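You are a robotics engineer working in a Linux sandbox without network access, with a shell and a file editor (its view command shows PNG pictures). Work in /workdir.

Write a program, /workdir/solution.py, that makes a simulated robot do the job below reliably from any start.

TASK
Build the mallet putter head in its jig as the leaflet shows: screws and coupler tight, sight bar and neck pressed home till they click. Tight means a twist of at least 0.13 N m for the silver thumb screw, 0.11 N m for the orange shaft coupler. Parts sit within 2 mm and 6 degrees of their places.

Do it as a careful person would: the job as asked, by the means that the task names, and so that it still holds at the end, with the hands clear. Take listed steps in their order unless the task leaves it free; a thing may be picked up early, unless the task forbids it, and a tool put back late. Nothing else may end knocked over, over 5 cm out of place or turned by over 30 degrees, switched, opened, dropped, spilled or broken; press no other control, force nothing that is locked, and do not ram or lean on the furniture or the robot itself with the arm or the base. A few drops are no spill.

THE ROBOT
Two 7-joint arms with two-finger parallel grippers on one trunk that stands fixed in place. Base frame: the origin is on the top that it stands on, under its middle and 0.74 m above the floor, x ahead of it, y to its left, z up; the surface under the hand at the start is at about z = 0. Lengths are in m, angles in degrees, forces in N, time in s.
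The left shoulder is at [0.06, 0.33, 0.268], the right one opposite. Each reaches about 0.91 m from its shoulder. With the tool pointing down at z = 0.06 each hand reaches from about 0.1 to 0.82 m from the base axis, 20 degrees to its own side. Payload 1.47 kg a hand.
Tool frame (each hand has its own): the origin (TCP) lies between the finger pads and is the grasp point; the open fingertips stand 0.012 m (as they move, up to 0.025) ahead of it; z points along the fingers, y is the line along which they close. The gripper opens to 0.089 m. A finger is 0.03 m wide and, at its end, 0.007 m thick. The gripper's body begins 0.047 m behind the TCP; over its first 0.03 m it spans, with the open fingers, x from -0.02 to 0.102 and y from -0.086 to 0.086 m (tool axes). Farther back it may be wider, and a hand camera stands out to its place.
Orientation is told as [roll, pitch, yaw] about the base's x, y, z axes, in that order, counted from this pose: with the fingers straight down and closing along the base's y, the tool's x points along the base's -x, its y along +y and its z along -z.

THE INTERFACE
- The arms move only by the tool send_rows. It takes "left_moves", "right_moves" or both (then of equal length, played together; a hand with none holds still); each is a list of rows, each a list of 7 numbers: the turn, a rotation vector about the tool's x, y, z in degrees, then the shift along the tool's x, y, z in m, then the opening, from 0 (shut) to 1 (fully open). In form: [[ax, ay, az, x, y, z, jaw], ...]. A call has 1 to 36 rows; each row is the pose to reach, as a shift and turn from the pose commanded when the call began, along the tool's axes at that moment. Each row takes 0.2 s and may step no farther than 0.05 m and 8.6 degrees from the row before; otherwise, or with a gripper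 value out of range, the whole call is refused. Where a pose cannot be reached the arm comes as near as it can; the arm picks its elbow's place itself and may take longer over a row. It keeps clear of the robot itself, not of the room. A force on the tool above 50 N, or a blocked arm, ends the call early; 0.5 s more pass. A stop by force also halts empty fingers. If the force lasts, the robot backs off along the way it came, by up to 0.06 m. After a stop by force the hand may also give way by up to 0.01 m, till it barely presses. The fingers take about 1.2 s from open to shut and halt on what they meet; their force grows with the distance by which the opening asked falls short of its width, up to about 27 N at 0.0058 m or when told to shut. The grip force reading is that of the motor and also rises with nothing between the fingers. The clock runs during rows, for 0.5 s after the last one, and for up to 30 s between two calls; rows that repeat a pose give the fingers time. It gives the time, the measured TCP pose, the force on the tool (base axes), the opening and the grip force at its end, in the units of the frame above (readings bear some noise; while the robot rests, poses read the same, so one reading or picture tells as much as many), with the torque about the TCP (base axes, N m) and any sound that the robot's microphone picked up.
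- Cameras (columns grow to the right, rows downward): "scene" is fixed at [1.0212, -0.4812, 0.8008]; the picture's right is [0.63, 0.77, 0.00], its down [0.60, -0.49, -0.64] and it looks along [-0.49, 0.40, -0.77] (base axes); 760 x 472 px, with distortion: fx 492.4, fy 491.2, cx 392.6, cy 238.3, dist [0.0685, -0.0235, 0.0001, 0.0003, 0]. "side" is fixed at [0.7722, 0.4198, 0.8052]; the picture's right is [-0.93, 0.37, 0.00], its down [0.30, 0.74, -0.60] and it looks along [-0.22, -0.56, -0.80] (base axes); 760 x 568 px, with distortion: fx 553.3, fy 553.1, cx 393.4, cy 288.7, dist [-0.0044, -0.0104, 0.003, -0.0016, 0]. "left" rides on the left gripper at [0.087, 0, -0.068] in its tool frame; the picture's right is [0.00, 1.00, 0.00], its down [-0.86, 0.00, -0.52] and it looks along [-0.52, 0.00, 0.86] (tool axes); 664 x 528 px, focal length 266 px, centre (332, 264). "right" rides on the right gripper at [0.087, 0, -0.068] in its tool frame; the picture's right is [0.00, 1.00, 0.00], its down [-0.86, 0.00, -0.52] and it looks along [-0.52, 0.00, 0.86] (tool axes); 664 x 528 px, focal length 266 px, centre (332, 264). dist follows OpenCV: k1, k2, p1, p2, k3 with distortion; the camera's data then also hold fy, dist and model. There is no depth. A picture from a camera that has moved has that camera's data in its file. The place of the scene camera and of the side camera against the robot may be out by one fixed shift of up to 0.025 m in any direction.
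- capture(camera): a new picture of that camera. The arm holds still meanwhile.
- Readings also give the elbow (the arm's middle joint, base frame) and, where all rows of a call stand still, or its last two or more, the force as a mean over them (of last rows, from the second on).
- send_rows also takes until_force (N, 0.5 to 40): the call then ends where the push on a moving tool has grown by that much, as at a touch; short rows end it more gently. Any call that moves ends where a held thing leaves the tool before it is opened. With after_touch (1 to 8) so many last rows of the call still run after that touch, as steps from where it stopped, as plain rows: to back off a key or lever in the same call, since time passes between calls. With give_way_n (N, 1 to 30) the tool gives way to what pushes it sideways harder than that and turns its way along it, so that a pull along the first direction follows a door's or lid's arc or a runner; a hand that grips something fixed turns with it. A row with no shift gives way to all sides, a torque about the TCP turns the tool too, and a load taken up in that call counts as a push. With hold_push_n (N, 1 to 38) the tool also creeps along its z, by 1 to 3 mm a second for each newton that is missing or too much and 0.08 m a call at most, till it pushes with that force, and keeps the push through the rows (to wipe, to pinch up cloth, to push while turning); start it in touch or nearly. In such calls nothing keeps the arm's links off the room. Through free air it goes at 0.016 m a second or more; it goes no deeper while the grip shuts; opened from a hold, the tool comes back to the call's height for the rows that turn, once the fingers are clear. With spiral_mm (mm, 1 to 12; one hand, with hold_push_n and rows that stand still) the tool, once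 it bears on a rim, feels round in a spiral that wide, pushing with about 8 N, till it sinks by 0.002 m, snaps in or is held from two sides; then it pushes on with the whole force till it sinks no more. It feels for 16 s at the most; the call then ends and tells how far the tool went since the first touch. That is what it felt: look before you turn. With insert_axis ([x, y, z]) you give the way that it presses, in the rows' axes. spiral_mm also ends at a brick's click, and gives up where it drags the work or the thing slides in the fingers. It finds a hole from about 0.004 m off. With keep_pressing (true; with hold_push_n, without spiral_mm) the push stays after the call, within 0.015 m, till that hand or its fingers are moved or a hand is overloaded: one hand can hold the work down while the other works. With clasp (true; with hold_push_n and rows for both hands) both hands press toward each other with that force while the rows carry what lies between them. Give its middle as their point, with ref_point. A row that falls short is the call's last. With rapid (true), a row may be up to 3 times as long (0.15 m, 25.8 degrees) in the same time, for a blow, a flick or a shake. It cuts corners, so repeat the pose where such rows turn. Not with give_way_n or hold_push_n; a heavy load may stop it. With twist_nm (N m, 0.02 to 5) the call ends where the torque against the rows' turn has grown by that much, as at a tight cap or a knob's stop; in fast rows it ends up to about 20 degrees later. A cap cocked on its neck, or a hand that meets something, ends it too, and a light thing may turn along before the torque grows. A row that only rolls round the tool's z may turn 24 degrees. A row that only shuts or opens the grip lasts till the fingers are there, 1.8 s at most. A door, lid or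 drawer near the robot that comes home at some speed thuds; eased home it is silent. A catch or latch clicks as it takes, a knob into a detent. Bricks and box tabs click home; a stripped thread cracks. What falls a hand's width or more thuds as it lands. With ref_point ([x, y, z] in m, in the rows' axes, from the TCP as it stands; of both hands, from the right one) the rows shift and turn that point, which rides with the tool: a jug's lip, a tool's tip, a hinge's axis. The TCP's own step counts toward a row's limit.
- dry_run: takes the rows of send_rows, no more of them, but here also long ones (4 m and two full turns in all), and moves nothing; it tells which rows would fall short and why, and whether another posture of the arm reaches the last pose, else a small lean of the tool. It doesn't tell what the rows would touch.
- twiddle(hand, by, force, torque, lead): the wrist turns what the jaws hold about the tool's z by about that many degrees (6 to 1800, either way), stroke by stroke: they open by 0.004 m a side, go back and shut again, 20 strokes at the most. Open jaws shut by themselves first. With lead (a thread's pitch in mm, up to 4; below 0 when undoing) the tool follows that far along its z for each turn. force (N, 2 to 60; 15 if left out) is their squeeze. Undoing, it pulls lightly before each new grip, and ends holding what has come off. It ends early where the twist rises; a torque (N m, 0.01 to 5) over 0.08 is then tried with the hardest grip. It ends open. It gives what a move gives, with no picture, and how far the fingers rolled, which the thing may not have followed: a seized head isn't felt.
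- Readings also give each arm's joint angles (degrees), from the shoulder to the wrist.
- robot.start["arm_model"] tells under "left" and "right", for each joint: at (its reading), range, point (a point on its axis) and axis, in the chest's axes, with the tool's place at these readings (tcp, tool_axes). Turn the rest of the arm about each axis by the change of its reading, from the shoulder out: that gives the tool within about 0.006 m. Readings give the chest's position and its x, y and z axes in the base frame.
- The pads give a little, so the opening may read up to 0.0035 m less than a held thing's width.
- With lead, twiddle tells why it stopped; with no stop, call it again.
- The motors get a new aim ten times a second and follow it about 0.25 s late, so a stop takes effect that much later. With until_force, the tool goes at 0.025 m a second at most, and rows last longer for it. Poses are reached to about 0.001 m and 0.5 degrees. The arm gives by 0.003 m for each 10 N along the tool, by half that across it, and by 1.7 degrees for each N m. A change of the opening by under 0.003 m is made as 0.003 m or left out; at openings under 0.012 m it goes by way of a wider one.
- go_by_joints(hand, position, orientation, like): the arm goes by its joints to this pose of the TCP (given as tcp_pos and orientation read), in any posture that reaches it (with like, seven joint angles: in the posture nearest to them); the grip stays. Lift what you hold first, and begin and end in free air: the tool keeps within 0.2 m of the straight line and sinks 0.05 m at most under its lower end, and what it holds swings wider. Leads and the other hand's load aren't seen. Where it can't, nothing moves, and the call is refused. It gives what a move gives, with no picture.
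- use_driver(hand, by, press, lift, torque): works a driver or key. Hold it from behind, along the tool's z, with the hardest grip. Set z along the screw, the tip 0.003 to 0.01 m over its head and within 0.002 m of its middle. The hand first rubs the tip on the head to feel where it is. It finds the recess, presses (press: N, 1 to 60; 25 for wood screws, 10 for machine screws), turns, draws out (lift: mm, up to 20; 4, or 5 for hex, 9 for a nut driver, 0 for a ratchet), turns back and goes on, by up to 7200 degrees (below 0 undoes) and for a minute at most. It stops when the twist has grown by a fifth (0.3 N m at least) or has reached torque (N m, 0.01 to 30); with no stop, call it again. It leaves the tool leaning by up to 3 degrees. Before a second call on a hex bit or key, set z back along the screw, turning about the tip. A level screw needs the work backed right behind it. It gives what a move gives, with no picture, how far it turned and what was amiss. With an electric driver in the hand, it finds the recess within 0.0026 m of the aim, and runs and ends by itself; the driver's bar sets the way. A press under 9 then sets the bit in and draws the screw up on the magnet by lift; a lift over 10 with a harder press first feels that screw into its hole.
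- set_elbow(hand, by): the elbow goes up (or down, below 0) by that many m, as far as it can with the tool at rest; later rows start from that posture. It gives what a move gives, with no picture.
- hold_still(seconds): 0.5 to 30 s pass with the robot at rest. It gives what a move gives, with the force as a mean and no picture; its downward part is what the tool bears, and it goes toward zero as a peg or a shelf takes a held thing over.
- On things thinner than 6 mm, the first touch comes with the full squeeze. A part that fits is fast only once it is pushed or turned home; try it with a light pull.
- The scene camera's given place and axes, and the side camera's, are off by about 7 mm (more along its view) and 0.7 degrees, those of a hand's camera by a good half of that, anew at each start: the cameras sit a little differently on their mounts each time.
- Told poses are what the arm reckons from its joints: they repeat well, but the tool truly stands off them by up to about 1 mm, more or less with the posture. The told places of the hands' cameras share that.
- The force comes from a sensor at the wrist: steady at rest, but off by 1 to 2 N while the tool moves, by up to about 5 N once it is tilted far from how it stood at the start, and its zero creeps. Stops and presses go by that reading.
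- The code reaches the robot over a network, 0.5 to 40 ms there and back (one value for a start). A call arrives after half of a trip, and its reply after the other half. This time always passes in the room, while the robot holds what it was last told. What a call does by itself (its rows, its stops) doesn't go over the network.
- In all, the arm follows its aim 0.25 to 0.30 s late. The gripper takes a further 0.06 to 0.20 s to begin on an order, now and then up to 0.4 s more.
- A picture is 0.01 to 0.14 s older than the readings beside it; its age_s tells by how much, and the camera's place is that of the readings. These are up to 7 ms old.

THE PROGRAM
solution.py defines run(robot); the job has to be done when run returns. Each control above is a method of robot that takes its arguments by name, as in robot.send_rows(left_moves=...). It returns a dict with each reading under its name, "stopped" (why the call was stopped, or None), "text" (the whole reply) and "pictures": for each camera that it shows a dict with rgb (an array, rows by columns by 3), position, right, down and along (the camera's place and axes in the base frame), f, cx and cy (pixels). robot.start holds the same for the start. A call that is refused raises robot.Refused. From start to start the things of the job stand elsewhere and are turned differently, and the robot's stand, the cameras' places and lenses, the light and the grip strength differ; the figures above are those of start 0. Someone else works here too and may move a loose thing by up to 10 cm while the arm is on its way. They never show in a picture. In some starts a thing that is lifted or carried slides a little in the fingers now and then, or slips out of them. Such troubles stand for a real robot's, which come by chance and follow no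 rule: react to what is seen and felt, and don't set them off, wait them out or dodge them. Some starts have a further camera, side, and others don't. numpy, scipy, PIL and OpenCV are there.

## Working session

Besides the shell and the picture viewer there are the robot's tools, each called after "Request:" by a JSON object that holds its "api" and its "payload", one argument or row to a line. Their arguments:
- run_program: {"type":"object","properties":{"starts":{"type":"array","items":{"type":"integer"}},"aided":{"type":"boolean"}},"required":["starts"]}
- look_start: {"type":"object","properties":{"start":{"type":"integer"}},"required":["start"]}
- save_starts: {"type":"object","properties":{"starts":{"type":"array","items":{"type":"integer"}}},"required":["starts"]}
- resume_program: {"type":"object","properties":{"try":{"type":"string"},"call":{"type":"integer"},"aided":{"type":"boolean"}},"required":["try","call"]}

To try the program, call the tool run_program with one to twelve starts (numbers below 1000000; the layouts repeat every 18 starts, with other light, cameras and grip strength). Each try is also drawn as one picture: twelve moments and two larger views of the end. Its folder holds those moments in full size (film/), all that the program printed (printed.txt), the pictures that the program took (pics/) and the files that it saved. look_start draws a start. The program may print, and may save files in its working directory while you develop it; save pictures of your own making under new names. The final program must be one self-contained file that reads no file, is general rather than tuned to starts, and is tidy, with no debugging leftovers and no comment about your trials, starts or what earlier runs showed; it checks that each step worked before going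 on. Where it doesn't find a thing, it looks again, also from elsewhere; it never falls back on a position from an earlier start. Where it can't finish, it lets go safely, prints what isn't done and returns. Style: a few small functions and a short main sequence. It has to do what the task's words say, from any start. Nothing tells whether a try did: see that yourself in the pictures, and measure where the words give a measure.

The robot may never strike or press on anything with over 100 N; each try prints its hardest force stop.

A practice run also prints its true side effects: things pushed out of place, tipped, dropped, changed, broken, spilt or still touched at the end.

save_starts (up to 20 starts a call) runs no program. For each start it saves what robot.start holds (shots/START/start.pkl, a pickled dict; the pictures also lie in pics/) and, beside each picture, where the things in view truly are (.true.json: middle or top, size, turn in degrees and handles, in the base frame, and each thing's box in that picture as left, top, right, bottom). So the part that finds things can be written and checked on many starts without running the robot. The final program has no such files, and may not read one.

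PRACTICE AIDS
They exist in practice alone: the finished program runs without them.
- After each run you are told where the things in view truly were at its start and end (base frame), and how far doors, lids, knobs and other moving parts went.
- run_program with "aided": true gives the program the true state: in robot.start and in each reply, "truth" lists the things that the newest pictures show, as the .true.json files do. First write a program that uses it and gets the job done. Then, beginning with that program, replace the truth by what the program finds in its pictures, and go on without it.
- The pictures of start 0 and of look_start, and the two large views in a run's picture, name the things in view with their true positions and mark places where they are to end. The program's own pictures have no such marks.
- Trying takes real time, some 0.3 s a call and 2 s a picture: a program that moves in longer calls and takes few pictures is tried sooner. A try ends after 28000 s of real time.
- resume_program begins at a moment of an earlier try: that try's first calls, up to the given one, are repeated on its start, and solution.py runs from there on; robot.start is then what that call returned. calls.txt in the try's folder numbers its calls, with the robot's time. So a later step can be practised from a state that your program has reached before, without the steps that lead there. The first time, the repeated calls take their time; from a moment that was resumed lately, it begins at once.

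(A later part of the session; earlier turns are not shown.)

Request:
{"api": "run_program", "payload": {
  "starts": [18,19,21,23,24,27,29,33,22,32],
  "aided": true
}}

```text
start 18: the program ran to its end; ended at 1039 s after 474 calls; force stops 0; side effects: none; picture: runs/015_start18/film.png
truly, at the start (base frame, m): gold putter weight middle [0.637, -0.423, 0.017], turned -144.0 degrees; gold putter weight middle [0.597, -0.428, 0.017], turned -12.0 degrees; blue putter weight middle [0.572, -0.28, 0.017], turned 167.0 degrees; blue putter weight middle [0.535, -0.424, 0.017], turned -112.0 degrees; white face insert middle [0.617, -0.274, 0.017], turned 91.0 degrees; red damper strip middle [0.499, -0.451, 0.017], turned -82.0 degrees; green crown plate middle [0.492, -0.19, 0.02], turned 31.0 degrees; black ferrule middle [0.486, 0.22, 0.018], turned -176.0 degrees; silver thumb screw middle [0.624, 0.211, 0.019], turned 130.0 degrees; silver thumb screw middle [0.532, 0.067, 0.019], turned 38.0 degrees; white sight bar middle [0.576, 0.14, 0.015], turned -86.0 degrees; gray putter neck middle [0.517, 0.165, 0.05], turned 90.0 degrees; orange shaft coupler middle [0.671, 0.238, 0.009], turned 160.0 degrees; putter neck board middle [0.55, 0.165, 0.012], turned 90.0 degrees; mallet head middle [0.527, -0.06, 0.023], turned 90.0 degrees; putter jig middle [0.53, -0.06, 0.01], turned 90.0 degrees
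truly, at the end (base frame, m): gold putter weight middle [0.542, -0.099, 0.023], turned -155.0 degrees; gold putter weight middle [0.541, -0.019, 0.023], turned -9.0 degrees; blue putter weight middle [0.498, -0.043, 0.023], turned -144.0 degrees; blue putter weight middle [0.498, -0.077, 0.023], turned -163.0 degrees; white face insert middle [0.566, -0.059, 0.023], turned 90.0 degrees; red damper strip middle [0.556, -0.059, 0.023], turned 90.0 degrees; green crown plate middle [0.526, -0.059, 0.038], turned 90.0 degrees; black ferrule middle [0.572, -0.017, 0.078], turned -177.0 degrees; silver thumb screw middle [0.516, -0.094, 0.039], turned 136.0 degrees; silver thumb screw middle [0.516, -0.024, 0.039], turned 121.0 degrees; white sight bar middle [0.523, -0.059, 0.041], turned -90.0 degrees; gray putter neck middle [0.567, -0.017, 0.058], turned 89.0 degrees; orange shaft coupler middle [0.572, -0.017, 0.104], turned -58.0 degrees; putter weight board middle [0.561, -0.32, 0.008], turned 91.0 degrees; putter neck board middle [0.55, 0.165, 0.012], turned 90.0 degrees

start 19: the program ran to its end; ended at 1408 s after 622 calls; force stops 0; side effects: none; picture: runs/015_start19/film.png
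truly, at the start (base frame, m): gold putter weight middle [0.535, -0.288, 0.017], turned -112.0 degrees; gold putter weight middle [0.659, -0.198, 0.008], turned 85.0 degrees; blue putter weight middle [0.629, -0.16, 0.017], turned 157.0 degrees; blue putter weight middle [0.455, -0.228, 0.008], turned 100.0 degrees; white face insert middle [0.604, -0.289, 0.017], turned -2.0 degrees; red damper strip middle [0.484, -0.044, 0.017], turned 138.0 degrees; green crown plate middle [0.613, -0.083, 0.019], turned 0.0 degrees; black ferrule middle [0.485, 0.412, 0.018], turned -149.0 degrees; silver thumb screw middle [0.569, 0.363, 0.019], turned 31.0 degrees; silver thumb screw middle [0.49, 0.214, 0.019], turned 35.0 degrees; white sight bar middle [0.664, 0.212, 0.006], turned -158.0 degrees; gray putter neck middle [0.517, 0.315, 0.05], turned 90.0 degrees; orange shaft coupler middle [0.531, 0.283, 0.019], turned 110.0 degrees; mallet head middle [0.527, 0.09, 0.023], turned 90.0 degrees; putter jig middle [0.53, 0.09, 0.01], turned 90.0 degrees; putter leaflet middle [0.26, -0.008, 0.133], turned 81.0 degrees
truly, at the end (base frame, m): gold putter weight middle [0.541, 0.05, 0.023], turned -102.0 degrees; gold putter weight middle [0.542, 0.13, 0.023], turned 43.0 degrees; blue putter weight middle [0.499, 0.073, 0.023], turned 106.0 degrees; blue putter weight middle [0.499, 0.107, 0.023], turned 142.0 degrees; white face insert middle [0.566, 0.09, 0.023], turned 89.0 degrees; red damper strip middle [0.556, 0.089, 0.023], turned 89.0 degrees; green crown plate middle [0.527, 0.09, 0.038], turned 89.0 degrees; black ferrule middle [0.573, 0.132, 0.078], turned -166.0 degrees; silver thumb screw middle [0.517, 0.125, 0.039], turned -67.0 degrees; silver thumb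 screw middle [0.516, 0.055, 0.039], turned -93.0 degrees; white sight bar middle [0.523, 0.091, 0.041], turned -91.0 degrees; gray putter neck middle [0.568, 0.133, 0.058], turned 90.0 degrees; orange shaft coupler middle [0.573, 0.133, 0.104], turned -101.0 degrees; putter weight board middle [0.55, -0.17, 0.008], turned 90.0 degrees; putter neck board middle [0.551, 0.315, 0.012], turned 90.0 degrees; putter leaflet middle [0.26, -0.008, 0.133], turned 81.0 degrees
[271] t=368.2 the crown slipped out of the fingers
[496] t=1099.0 the fingers missed the coupler
[523] t=1144.4 the coupler slipped out of the fingers
[545] t=1181.4 the coupler is no longer where it was

start 21: the program ran to its end; ended at 1010 s after 500 calls; force stops 0; side effects: none; picture: runs/015_start21/film.png
truly, at the start (base frame, m): gold putter weight middle [0.456, -0.27, 0.008], turned 36.0 degrees; gold putter weight middle [0.474, -0.341, 0.017], turned 52.0 degrees; blue putter weight middle [0.526, -0.326, 0.017], turned -38.0 degrees; blue putter weight middle [0.676, -0.231, 0.008], turned 59.0 degrees; white face insert middle [0.613, -0.374, 0.008], turned -27.0 degrees; red damper strip middle [0.622, -0.306, 0.017], turned -167.0 degrees; green crown plate middle [0.503, -0.142, 0.023], turned -120.0 degrees; black ferrule middle [0.593, 0.351, 0.018], turned 27.0 degrees; silver thumb screw middle [0.487, 0.172, 0.019], turned -47.0 degrees; silver thumb screw middle [0.619, 0.2, 0.019], turned 102.0 degrees; white sight bar middle [0.494, 0.375, 0.006], turned -82.0 degrees; gray putter neck middle [0.506, 0.246, 0.05], turned 98.0 degrees; orange shaft coupler middle [0.59, 0.158, 0.019], turned 142.0 degrees; putter leaflet middle [0.261, 0.069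, 0.133], turned 100.0 degrees; mallet head middle [0.527, 0.04, 0.023], turned 90.0 degrees; putter jig middle [0.53, 0.04, 0.01], turned 90.0 degrees
truly, at the end (base frame, m): gold putter weight middle [0.543, 0.08, 0.023], turned 36.0 degrees; gold putter weight middle [0.543, 0.0, 0.023], turned 45.0 degrees; blue putter weight middle [0.5, 0.057, 0.023], turned 0.0 degrees; blue putter weight middle [0.499, 0.023, 0.023], turned 19.0 degrees; white face insert middle [0.567, 0.04, 0.023], turned 90.0 degrees; red damper strip middle [0.556, 0.04, 0.023], turned -90.0 degrees; green crown plate middle [0.591, 0.044, 0.028], turned 65.0 degrees; black ferrule middle [0.593, 0.351, 0.018], turned 27.0 degrees; silver thumb screw middle [0.487, 0.172, 0.019], turned -47.0 degrees; silver thumb screw middle [0.619, 0.2, 0.019], turned 102.0 degrees; white sight bar middle [0.494, 0.375, 0.006], turned -82.0 degrees; gray putter neck middle [0.506, 0.246, 0.05], turned 98.0 degrees; orange shaft coupler middle [0.59, 0.158, 0.019], turned 142.0 degrees; putter weight board middle [0.558, -0.216, 0.008], turned 90.0 degrees; putter neck board middle [0.539, 0.251, 0.012], turned 98.0 degrees
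[261] t=360.9 the crown slipped out of the fingers
[327] t=550.4 the crown is no longer where it was
[393] t=737.1 the crown is no longer where it was
[415] t=796.7 the crown is no longer where it was
[438] t=861.5 the left hand did not get where it was to go
[446] t=875.3 the crown is no longer where it was
[469] t=929.4 the left hand did not get where it was to go
[477] t=943.2 the crown is no longer where it was
[499] t=1002.8 the crown is no longer where it was
Stopped, as the crown is no longer where it was. Not done: crown, thumb screw, thumb screw, sight bar, neck, ferrule, coupler

start 23: the program ran to its end; ended at 1344 s after 581 calls; force stops 1, the hardest at 50 N; side effects: none; picture: runs/015_start23/film.png
truly, at the start (base frame, m): gold putter weight middle [0.43, -0.093, 0.017], turned 6.0 degrees; gold putter weight middle [0.57, -0.235, 0.017], turned 133.0 degrees; blue putter weight middle [0.444, -0.278, 0.008], turned 175.0 degrees; blue putter weight middle [0.422, -0.203, 0.017], turned 112.0 degrees; white face insert middle [0.613, -0.118, 0.008], turned -73.0 degrees; red damper strip middle [0.542, -0.116, 0.017], turned -90.0 degrees; green crown plate middle [0.438, 0.008, 0.021], turned -75.0 degrees; black ferrule middle [0.524, 0.474, 0.007], turned 172.0 degrees; silver thumb screw middle [0.447, 0.525, 0.01], turned 66.0 degrees; silver thumb screw middle [0.551, 0.295, 0.019], turned 32.0 degrees; white sight bar middle [0.572, 0.375, 0.015], turned -27.0 degrees; gray putter neck middle [0.465, 0.361, 0.05], turned 81.0 degrees; orange shaft coupler middle [0.475, 0.403, 0.018], turned 164.0 degrees; putter weight board middle [0.5, -0.12, 0.008], turned 90.0 degrees; mallet head middle [0.477, 0.14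, 0.023], turned 90.0 degrees; putter neck board middle [0.498, 0.356, 0.012], turned 81.0 degrees
truly, at the end (base frame, m): gold putter weight middle [0.492, 0.1, 0.023], turned -37.0 degrees; gold putter weight middle [0.492, 0.181, 0.023], turned 137.0 degrees; blue putter weight middle [0.449, 0.123, 0.023], turned -55.0 degrees; blue putter weight middle [0.448, 0.157, 0.023], turned 159.0 degrees; white face insert middle [0.516, 0.141, 0.023], turned 90.0 degrees; red damper strip middle [0.505, 0.141, 0.023], turned 90.0 degrees; green crown plate middle [0.477, 0.14, 0.038], turned 89.0 degrees; black ferrule middle [0.523, 0.183, 0.078], turned 111.0 degrees; silver thumb screw middle [0.467, 0.175, 0.039], turned -78.0 degrees; silver thumb screw middle [0.466, 0.105, 0.039], turned -60.0 degrees; white sight bar middle [0.474, 0.141, 0.041], turned -91.0 degrees; gray putter neck middle [0.518, 0.183, 0.058], turned 89.0 degrees; orange shaft coupler middle [0.523, 0.183, 0.104], turned -14.0 degrees; putter weight board middle [0.5, -0.12, 0.008], turned 90.0 degrees; putter neck board middle [0.497, 0.356, 0.012], turned 81.0 degrees; putter leaflet middle [0.226, 0.02, 0.133], turned 99.0 degrees

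start 24: the program ran to its end; ended at 1276 s after 556 calls; force stops 0; side effects: none; picture: runs/015_start24/film.png
truly, at the start (base frame, m): gold putter weight middle [0.574, -0.314, 0.008], turned -121.0 degrees; gold putter weight middle [0.532, -0.315, 0.008], turned -44.0 degrees; blue putter weight middle [0.574, -0.141, 0.017], turned 154.0 degrees; blue putter weight middle [0.655, -0.125, 0.008], turned -89.0 degrees; white face insert middle [0.619, -0.268, 0.017], turned 57.0 degrees; red damper strip middle [0.477, -0.202, 0.017], turned -93.0 degrees; green crown plate middle [0.459, -0.045, 0.017], turned -135.0 degrees; black ferrule middle [0.49, 0.241, 0.018], turned -14.0 degrees; silver thumb screw middle [0.587, 0.193, 0.01], turned 133.0 degrees; silver thumb screw middle [0.48, 0.405, 0.019], turned 34.0 degrees; white sight bar middle [0.616, 0.277, 0.015], turned -166.0 degrees; gray putter neck middle [0.517, 0.315, 0.05], turned 90.0 degrees; orange shaft coupler middle [0.547, 0.381, 0.018], turned -23.0 degrees; putter leaflet middle [0.246, 0.108, 0.133], turned 88.0 degrees; putter weight board middle [0.55, -0.17, 0.008], turned 90.0 degrees; mallet head middle [0.527, 0.09, 0.023], turned 90.0 degrees
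truly, at the end (base frame, m): gold putter weight middle [0.542, 0.131, 0.023], turned -26.0 degrees; gold putter weight middle [0.541, 0.05, 0.023], turned -134.0 degrees; blue putter weight middle [0.499, 0.107, 0.023], turned -165.0 degrees; blue putter weight middle [0.499, 0.074, 0.023], turned 144.0 degrees; white face insert middle [0.566, 0.09, 0.023], turned 89.0 degrees; red damper strip middle [0.556, 0.09, 0.023], turned -91.0 degrees; green crown plate middle [0.528, 0.091, 0.038], turned 89.0 degrees; black ferrule middle [0.573, 0.133, 0.078], turned -22.0 degrees; silver thumb screw middle [0.516, 0.055, 0.039], turned -100.0 degrees; silver thumb screw middle [0.517, 0.125, 0.039], turned -118.0 degrees; white sight bar middle [0.524, 0.091, 0.041], turned -91.0 degrees; gray putter neck middle [0.568, 0.133, 0.058], turned 90.0 degrees; orange shaft coupler middle [0.573, 0.133, 0.104], turned -13.0 degrees; putter weight board middle [0.55, -0.17, 0.008], turned 90.0 degrees; putter neck board middle [0.55, 0.315, 0.012], turned 90.0 degrees
[350] t=702.8 the thumb screw slipped out of the fingers

start 27: the program ran to its end; ended at 346 s after 182 calls; force stops 0; side effects: none; picture: runs/015_start27/film.png
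truly, at the start (base frame, m): gold putter weight middle [0.537, -0.461, 0.017], turned 45.0 degrees; gold putter weight middle [0.452, -0.419, 0.017], turned 76.0 degrees; blue putter weight middle [0.487, -0.451, 0.017], turned 141.0 degrees; blue putter weight middle [0.384, -0.377, 0.008], turned -179.0 degrees; white face insert middle [0.591, -0.262, 0.017], turned 103.0 degrees; red damper strip middle [0.532, -0.377, 0.017], turned 81.0 degrees; green crown plate middle [0.453, -0.257, 0.023], turned -2.0 degrees; black ferrule middle [0.472, 0.208, 0.018], turned -87.0 degrees; silver thumb screw middle [0.579, 0.287, 0.014], turned 83.0 degrees; silver thumb screw middle [0.58, 0.221, 0.01], turned 76.0 degrees; white sight bar middle [0.54, 0.16, 0.015], turned 90.0 degrees; gray putter neck middle [0.467, 0.165, 0.05], turned 90.0 degrees; orange shaft coupler middle [0.533, 0.276, 0.013], turned 47.0 degrees; putter leaflet middle [0.189, 0.02, 0.133], turned 87.0 degrees; mallet head middle [0.477, -0.06, 0.023], turned 90.0 degrees; putter neck board middle [0.5, 0.165, 0.012], turned 90.0 degrees
truly, at the end (base frame, m): gold putter weight middle [0.537, -0.461, 0.017], turned 45.0 degrees; gold putter weight middle [0.452, -0.419, 0.017], turned 76.0 degrees; blue putter weight middle [0.487, -0.451, 0.017], turned 141.0 degrees; blue putter weight middle [0.384, -0.377, 0.008], turned -179.0 degrees; white face insert middle [0.516, -0.06, 0.023], turned 90.0 degrees; red damper strip middle [0.533, -0.061, 0.014], turned 94.0 degrees; green crown plate middle [0.453, -0.257, 0.023], turned -2.0 degrees; black ferrule middle [0.472, 0.208, 0.018], turned -87.0 degrees; silver thumb screw middle [0.579, 0.287, 0.014], turned 83.0 degrees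; silver thumb screw middle [0.58, 0.221, 0.01], turned 76.0 degrees; white sight bar middle [0.54, 0.16, 0.015], turned 90.0 degrees; gray putter neck middle [0.467, 0.165, 0.05], turned 90.0 degrees; orange shaft coupler middle [0.533, 0.276, 0.013], turned 47.0 degrees; putter weight board middle [0.503, -0.329, 0.008], turned 84.0 degrees; putter neck board middle [0.5, 0.165, 0.012], turned 90.0 degrees
[102] t=149.1 the damper slipped out of the fingers
[124] t=189.2 there is no room to take hold of the damper
[132] t=209.6 there is no room to take hold of the damper
[141] t=233.1 there is no room to take hold of the damper
[149] t=254.1 there is no room to take hold of the damper
[157] t=275.6 there is no room to take hold of the damper
[165] t=296.1 there is no room to take hold of the damper
[173] t=317.2 there is no room to take hold of the damper
[181] t=338.0 there is no room to take hold of the damper
Stopped, as there is no room to take hold of the damper. Not done: damper, blue weight, blue weight, gold weight, gold weight, crown, thumb screw, thumb screw, sight bar, neck, ferrule, coupler

start 29: the program ran to its end; ended at 1139 s after 518 calls; force stops 0; side effects: none; picture: runs/015_start29/film.png
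truly, at the start (base frame, m): gold putter weight middle [0.664, -0.24, 0.008], turned 118.0 degrees; gold putter weight middle [0.596, -0.346, 0.017], turned 73.0 degrees; blue putter weight middle [0.644, -0.356, 0.008], turned 33.0 degrees; blue putter weight middle [0.472, -0.308, 0.017], turned 154.0 degrees; white face insert middle [0.604, -0.183, 0.017], turned 90.0 degrees; red damper strip middle [0.527, -0.343, 0.017], turned -3.0 degrees; green crown plate middle [0.484, -0.174, 0.022], turned -171.0 degrees; black ferrule middle [0.563, 0.296, 0.018], turned 169.0 degrees; silver thumb screw middle [0.554, 0.221, 0.019], turned -125.0 degrees; silver thumb screw middle [0.521, 0.292, 0.019], turned -70.0 degrees; white sight bar middle [0.47, 0.21, 0.013], turned 55.0 degrees; gray putter neck middle [0.522, 0.257, 0.05], turned 85.0 degrees; orange shaft coupler middle [0.497, 0.35, 0.019], turned -39.0 degrees; putter leaflet middle [0.248, 0.039, 0.133], turned 90.0 degrees; mallet head middle [0.527, 0.04, 0.023], turned 90.0 degrees; putter neck board middle [0.555, 0.254, 0.012], turned 85.0 degrees
truly, at the end (base frame, m): gold putter weight middle [0.541, 0.0, 0.023], turned 117.0 degrees; gold putter weight middle [0.542, 0.08, 0.023], turned 73.0 degrees; blue putter weight middle [0.499, 0.023, 0.023], turned 28.0 degrees; blue putter weight middle [0.499, 0.057, 0.023], turned -161.0 degrees; white face insert middle [0.566, 0.04, 0.023], turned 89.0 degrees; red damper strip middle [0.556, 0.04, 0.023], turned 89.0 degrees; green crown plate middle [0.527, 0.04, 0.038], turned 89.0 degrees; black ferrule middle [0.573, 0.083, 0.078], turned 168.0 degrees; silver thumb screw middle [0.517, 0.075, 0.039], turned 143.0 degrees; silver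 thumb screw middle [0.516, 0.005, 0.039], turned 120.0 degrees; white sight bar middle [0.523, 0.04, 0.041], turned 89.0 degrees; gray putter neck middle [0.568, 0.083, 0.058], turned 90.0 degrees; orange shaft coupler middle [0.573, 0.083, 0.104], turned -150.0 degrees; putter weight board middle [0.548, -0.228, 0.008], turned 90.0 degrees; putter neck board middle [0.555, 0.254, 0.012], turned 85.0 degrees
[248] t=325.1 the crown slipped out of the fingers

start 33: the program ran to its end; ended at 1419 s after 588 calls; force stops 0; side effects: none; picture: runs/015_start33/film.png
truly, at the start (base frame, m): gold putter weight middle [0.656, -0.218, 0.008], turned 88.0 degrees; gold putter weight middle [0.473, -0.203, 0.017], turned 44.0 degrees; blue putter weight middle [0.48, -0.27, 0.017], turned 73.0 degrees; blue putter weight middle [0.633, -0.094, 0.017], turned -96.0 degrees; white face insert middle [0.572, -0.299, 0.017], turned -19.0 degrees; red damper strip middle [0.605, -0.215, 0.017], turned 90.0 degrees; green crown plate middle [0.515, -0.076, 0.023], turned -169.0 degrees; black ferrule middle [0.453, 0.338, 0.007], turned 88.0 degrees; silver thumb screw middle [0.487, 0.282, 0.019], turned -147.0 degrees; silver thumb screw middle [0.546, 0.225, 0.019], turned 36.0 degrees; white sight bar middle [0.56, 0.311, 0.015], turned 175.0 degrees; gray putter neck middle [0.517, 0.315, 0.05], turned 90.0 degrees; orange shaft coupler middle [0.524, 0.277, 0.018], turned 52.0 degrees; putter leaflet middle [0.265, -0.016, 0.133], turned 88.0 degrees; mallet head middle [0.527, 0.09, 0.023], turned 90.0 degrees; putter jig middle [0.53, 0.09, 0.01], turned 90.0 degrees
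truly, at the end (base frame, m): gold putter weight middle [0.541, 0.049, 0.023], turned 6.0 degrees; gold putter weight middle [0.542, 0.129, 0.023], turned 41.0 degrees; blue putter weight middle [0.498, 0.073, 0.023], turned 18.0 degrees; blue putter weight middle [0.499, 0.107, 0.023], turned -56.0 degrees; white face insert middle [0.566, 0.089, 0.023], turned 89.0 degrees; red damper strip middle [0.555, 0.089, 0.023], turned -91.0 degrees; green crown plate middle [0.527, 0.09, 0.038], turned 88.0 degrees; black ferrule middle [0.573, 0.132, 0.078], turned 111.0 degrees; silver thumb screw middle [0.517, 0.125, 0.039], turned 135.0 degrees; silver thumb screw middle [0.516, 0.055, 0.039], turned -51.0 degrees; white sight bar middle [0.523, 0.09, 0.041], turned 89.0 degrees; gray putter neck middle [0.568, 0.132, 0.058], turned 89.0 degrees; orange shaft coupler middle [0.573, 0.132, 0.104], turned 31.0 degrees; putter weight board middle [0.55, -0.17, 0.008], turned 90.0 degrees; putter neck board middle [0.55, 0.315, 0.012], turned 90.0 degrees; putter leaflet middle [0.265, -0.016, 0.133], turned 88.0 degrees

start 22: the program ran to its end; ended at 1184 s after 528 calls; force stops 1, the hardest at 60 N; side effects: none; picture: runs/015_start22/film.png
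truly, at the start (base frame, m): gold putter weight middle [0.435, -0.18, 0.008], turned -66.0 degrees; gold putter weight middle [0.631, -0.148, 0.017], turned -93.0 degrees; blue putter weight middle [0.648, -0.181, 0.008], turned 67.0 degrees; blue putter weight middle [0.6, -0.246, 0.017], turned 163.0 degrees; white face insert middle [0.613, -0.081, 0.017], turned 88.0 degrees; red damper strip middle [0.518, -0.246, 0.017], turned -139.0 degrees; green crown plate middle [0.501, 0.0, 0.021], turned -100.0 degrees; black ferrule middle [0.585, 0.379, 0.018], turned 70.0 degrees; silver thumb screw middle [0.566, 0.238, 0.007], turned -124.0 degrees; silver thumb screw middle [0.574, 0.498, 0.007], turned -66.0 degrees; white sight bar middle [0.608, 0.344, 0.015], turned 80.0 degrees; gray putter neck middle [0.537, 0.361, 0.05], turned 80.0 degrees; orange shaft coupler middle [0.524, 0.326, 0.019], turned 25.0 degrees; putter leaflet middle [0.247, 0.101, 0.133], turned 87.0 degrees; putter weight board middle [0.555, -0.124, 0.008], turned 88.0 degrees; mallet head middle [0.527, 0.14, 0.023], turned 90.0 degrees
truly, at the end (base frame, m): gold putter weight middle [0.541, 0.1, 0.023], turned -71.0 degrees; gold putter weight middle [0.543, 0.18, 0.023], turned -100.0 degrees; blue putter weight middle [0.499, 0.158, 0.023], turned 126.0 degrees; blue putter weight middle [0.499, 0.124, 0.023], turned 123.0 degrees; white face insert middle [0.566, 0.14, 0.023], turned 89.0 degrees; red damper strip middle [0.556, 0.14, 0.023], turned 89.0 degrees; green crown plate middle [0.527, 0.141, 0.038], turned 89.0 degrees; black ferrule middle [0.573, 0.182, 0.078], turned 66.0 degrees; silver thumb screw middle [0.517, 0.175, 0.039], turned 106.0 degrees;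 silver thumb screw middle [0.516, 0.106, 0.039], turned 111.0 degrees; white sight bar middle [0.524, 0.141, 0.041], turned 89.0 degrees; gray putter neck middle [0.568, 0.183, 0.058], turned 90.0 degrees; orange shaft coupler middle [0.574, 0.183, 0.104], turned 68.0 degrees; putter weight board middle [0.563, -0.144, 0.008], turned 87.0 degrees; putter neck board middle [0.57, 0.356, 0.012], turned 80.0 degrees
[490] t=1043.4 the right hand did not get where it was to go

start 32: the program ran to its end; ended at 1293 s after 569 calls; force stops 0; side effects: none; picture: runs/015_start32/film.png
truly, at the start (base frame, m): gold putter weight middle [0.576, -0.382, 0.017], turned 136.0 degrees; gold putter weight middle [0.478, -0.358, 0.017], turned 101.0 degrees; blue putter weight middle [0.448, -0.391, 0.008], turned -94.0 degrees; blue putter weight middle [0.557, -0.283, 0.017], turned 88.0 degrees; white face insert middle [0.526, -0.406, 0.016], turned 119.0 degrees; red damper strip middle [0.606, -0.315, 0.017], turned 88.0 degrees; green crown plate middle [0.553, -0.18, 0.022], turned 176.0 degrees; black ferrule middle [0.555, 0.144, 0.018], turned -118.0 degrees; silver thumb screw middle [0.65, 0.348, 0.007], turned -147.0 degrees; silver thumb screw middle [0.601, 0.112, 0.019], turned -175.0 degrees; white sight bar middle [0.626, 0.167, 0.015], turned -94.0 degrees; gray putter neck middle [0.52, 0.206, 0.05], turned 89.0 degrees; orange shaft coupler middle [0.588, 0.233, 0.019], turned -89.0 degrees; putter leaflet middle [0.296, 0.094, 0.133], turned 101.0 degrees; mallet head middle [0.527, -0.01, 0.023], turned 90.0 degrees; putter weight board middle [0.552, -0.268, 0.008], turned 88.0 degrees
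truly, at the end (base frame, m): gold putter weight middle [0.542, 0.031, 0.023], turned 136.0 degrees; gold putter weight middle [0.542, -0.05, 0.023], turned 97.0 degrees; blue putter weight middle [0.499, -0.026, 0.023], turned -125.0 degrees; blue putter weight middle [0.499, 0.008, 0.023], turned 131.0 degrees; white face insert middle [0.566, -0.01, 0.023], turned 89.0 degrees; red damper strip middle [0.556, -0.01, 0.023], turned -91.0 degrees; green crown plate middle [0.527, -0.009, 0.038], turned 89.0 degrees; black ferrule middle [0.573, 0.033, 0.078], turned -117.0 degrees; silver thumb screw middle [0.516, -0.044, 0.039], turned 8.0 degrees; silver thumb screw middle [0.517, 0.026, 0.039], turned 160.0 degrees; white sight bar middle [0.524, -0.009, 0.041], turned -91.0 degrees; gray putter neck middle [0.568, 0.033, 0.058], turned 90.0 degrees; orange shaft coupler middle [0.573, 0.033, 0.104], turned 33.0 degrees; putter weight board middle [0.552, -0.268, 0.008], turned 88.0 degrees; putter neck board middle [0.553, 0.205, 0.012], turned 89.0 degrees; putter leaflet middle [0.296, 0.094, 0.133], turned 101.0 degrees
[363] t=722.6 the fingers missed the thumb screw
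```

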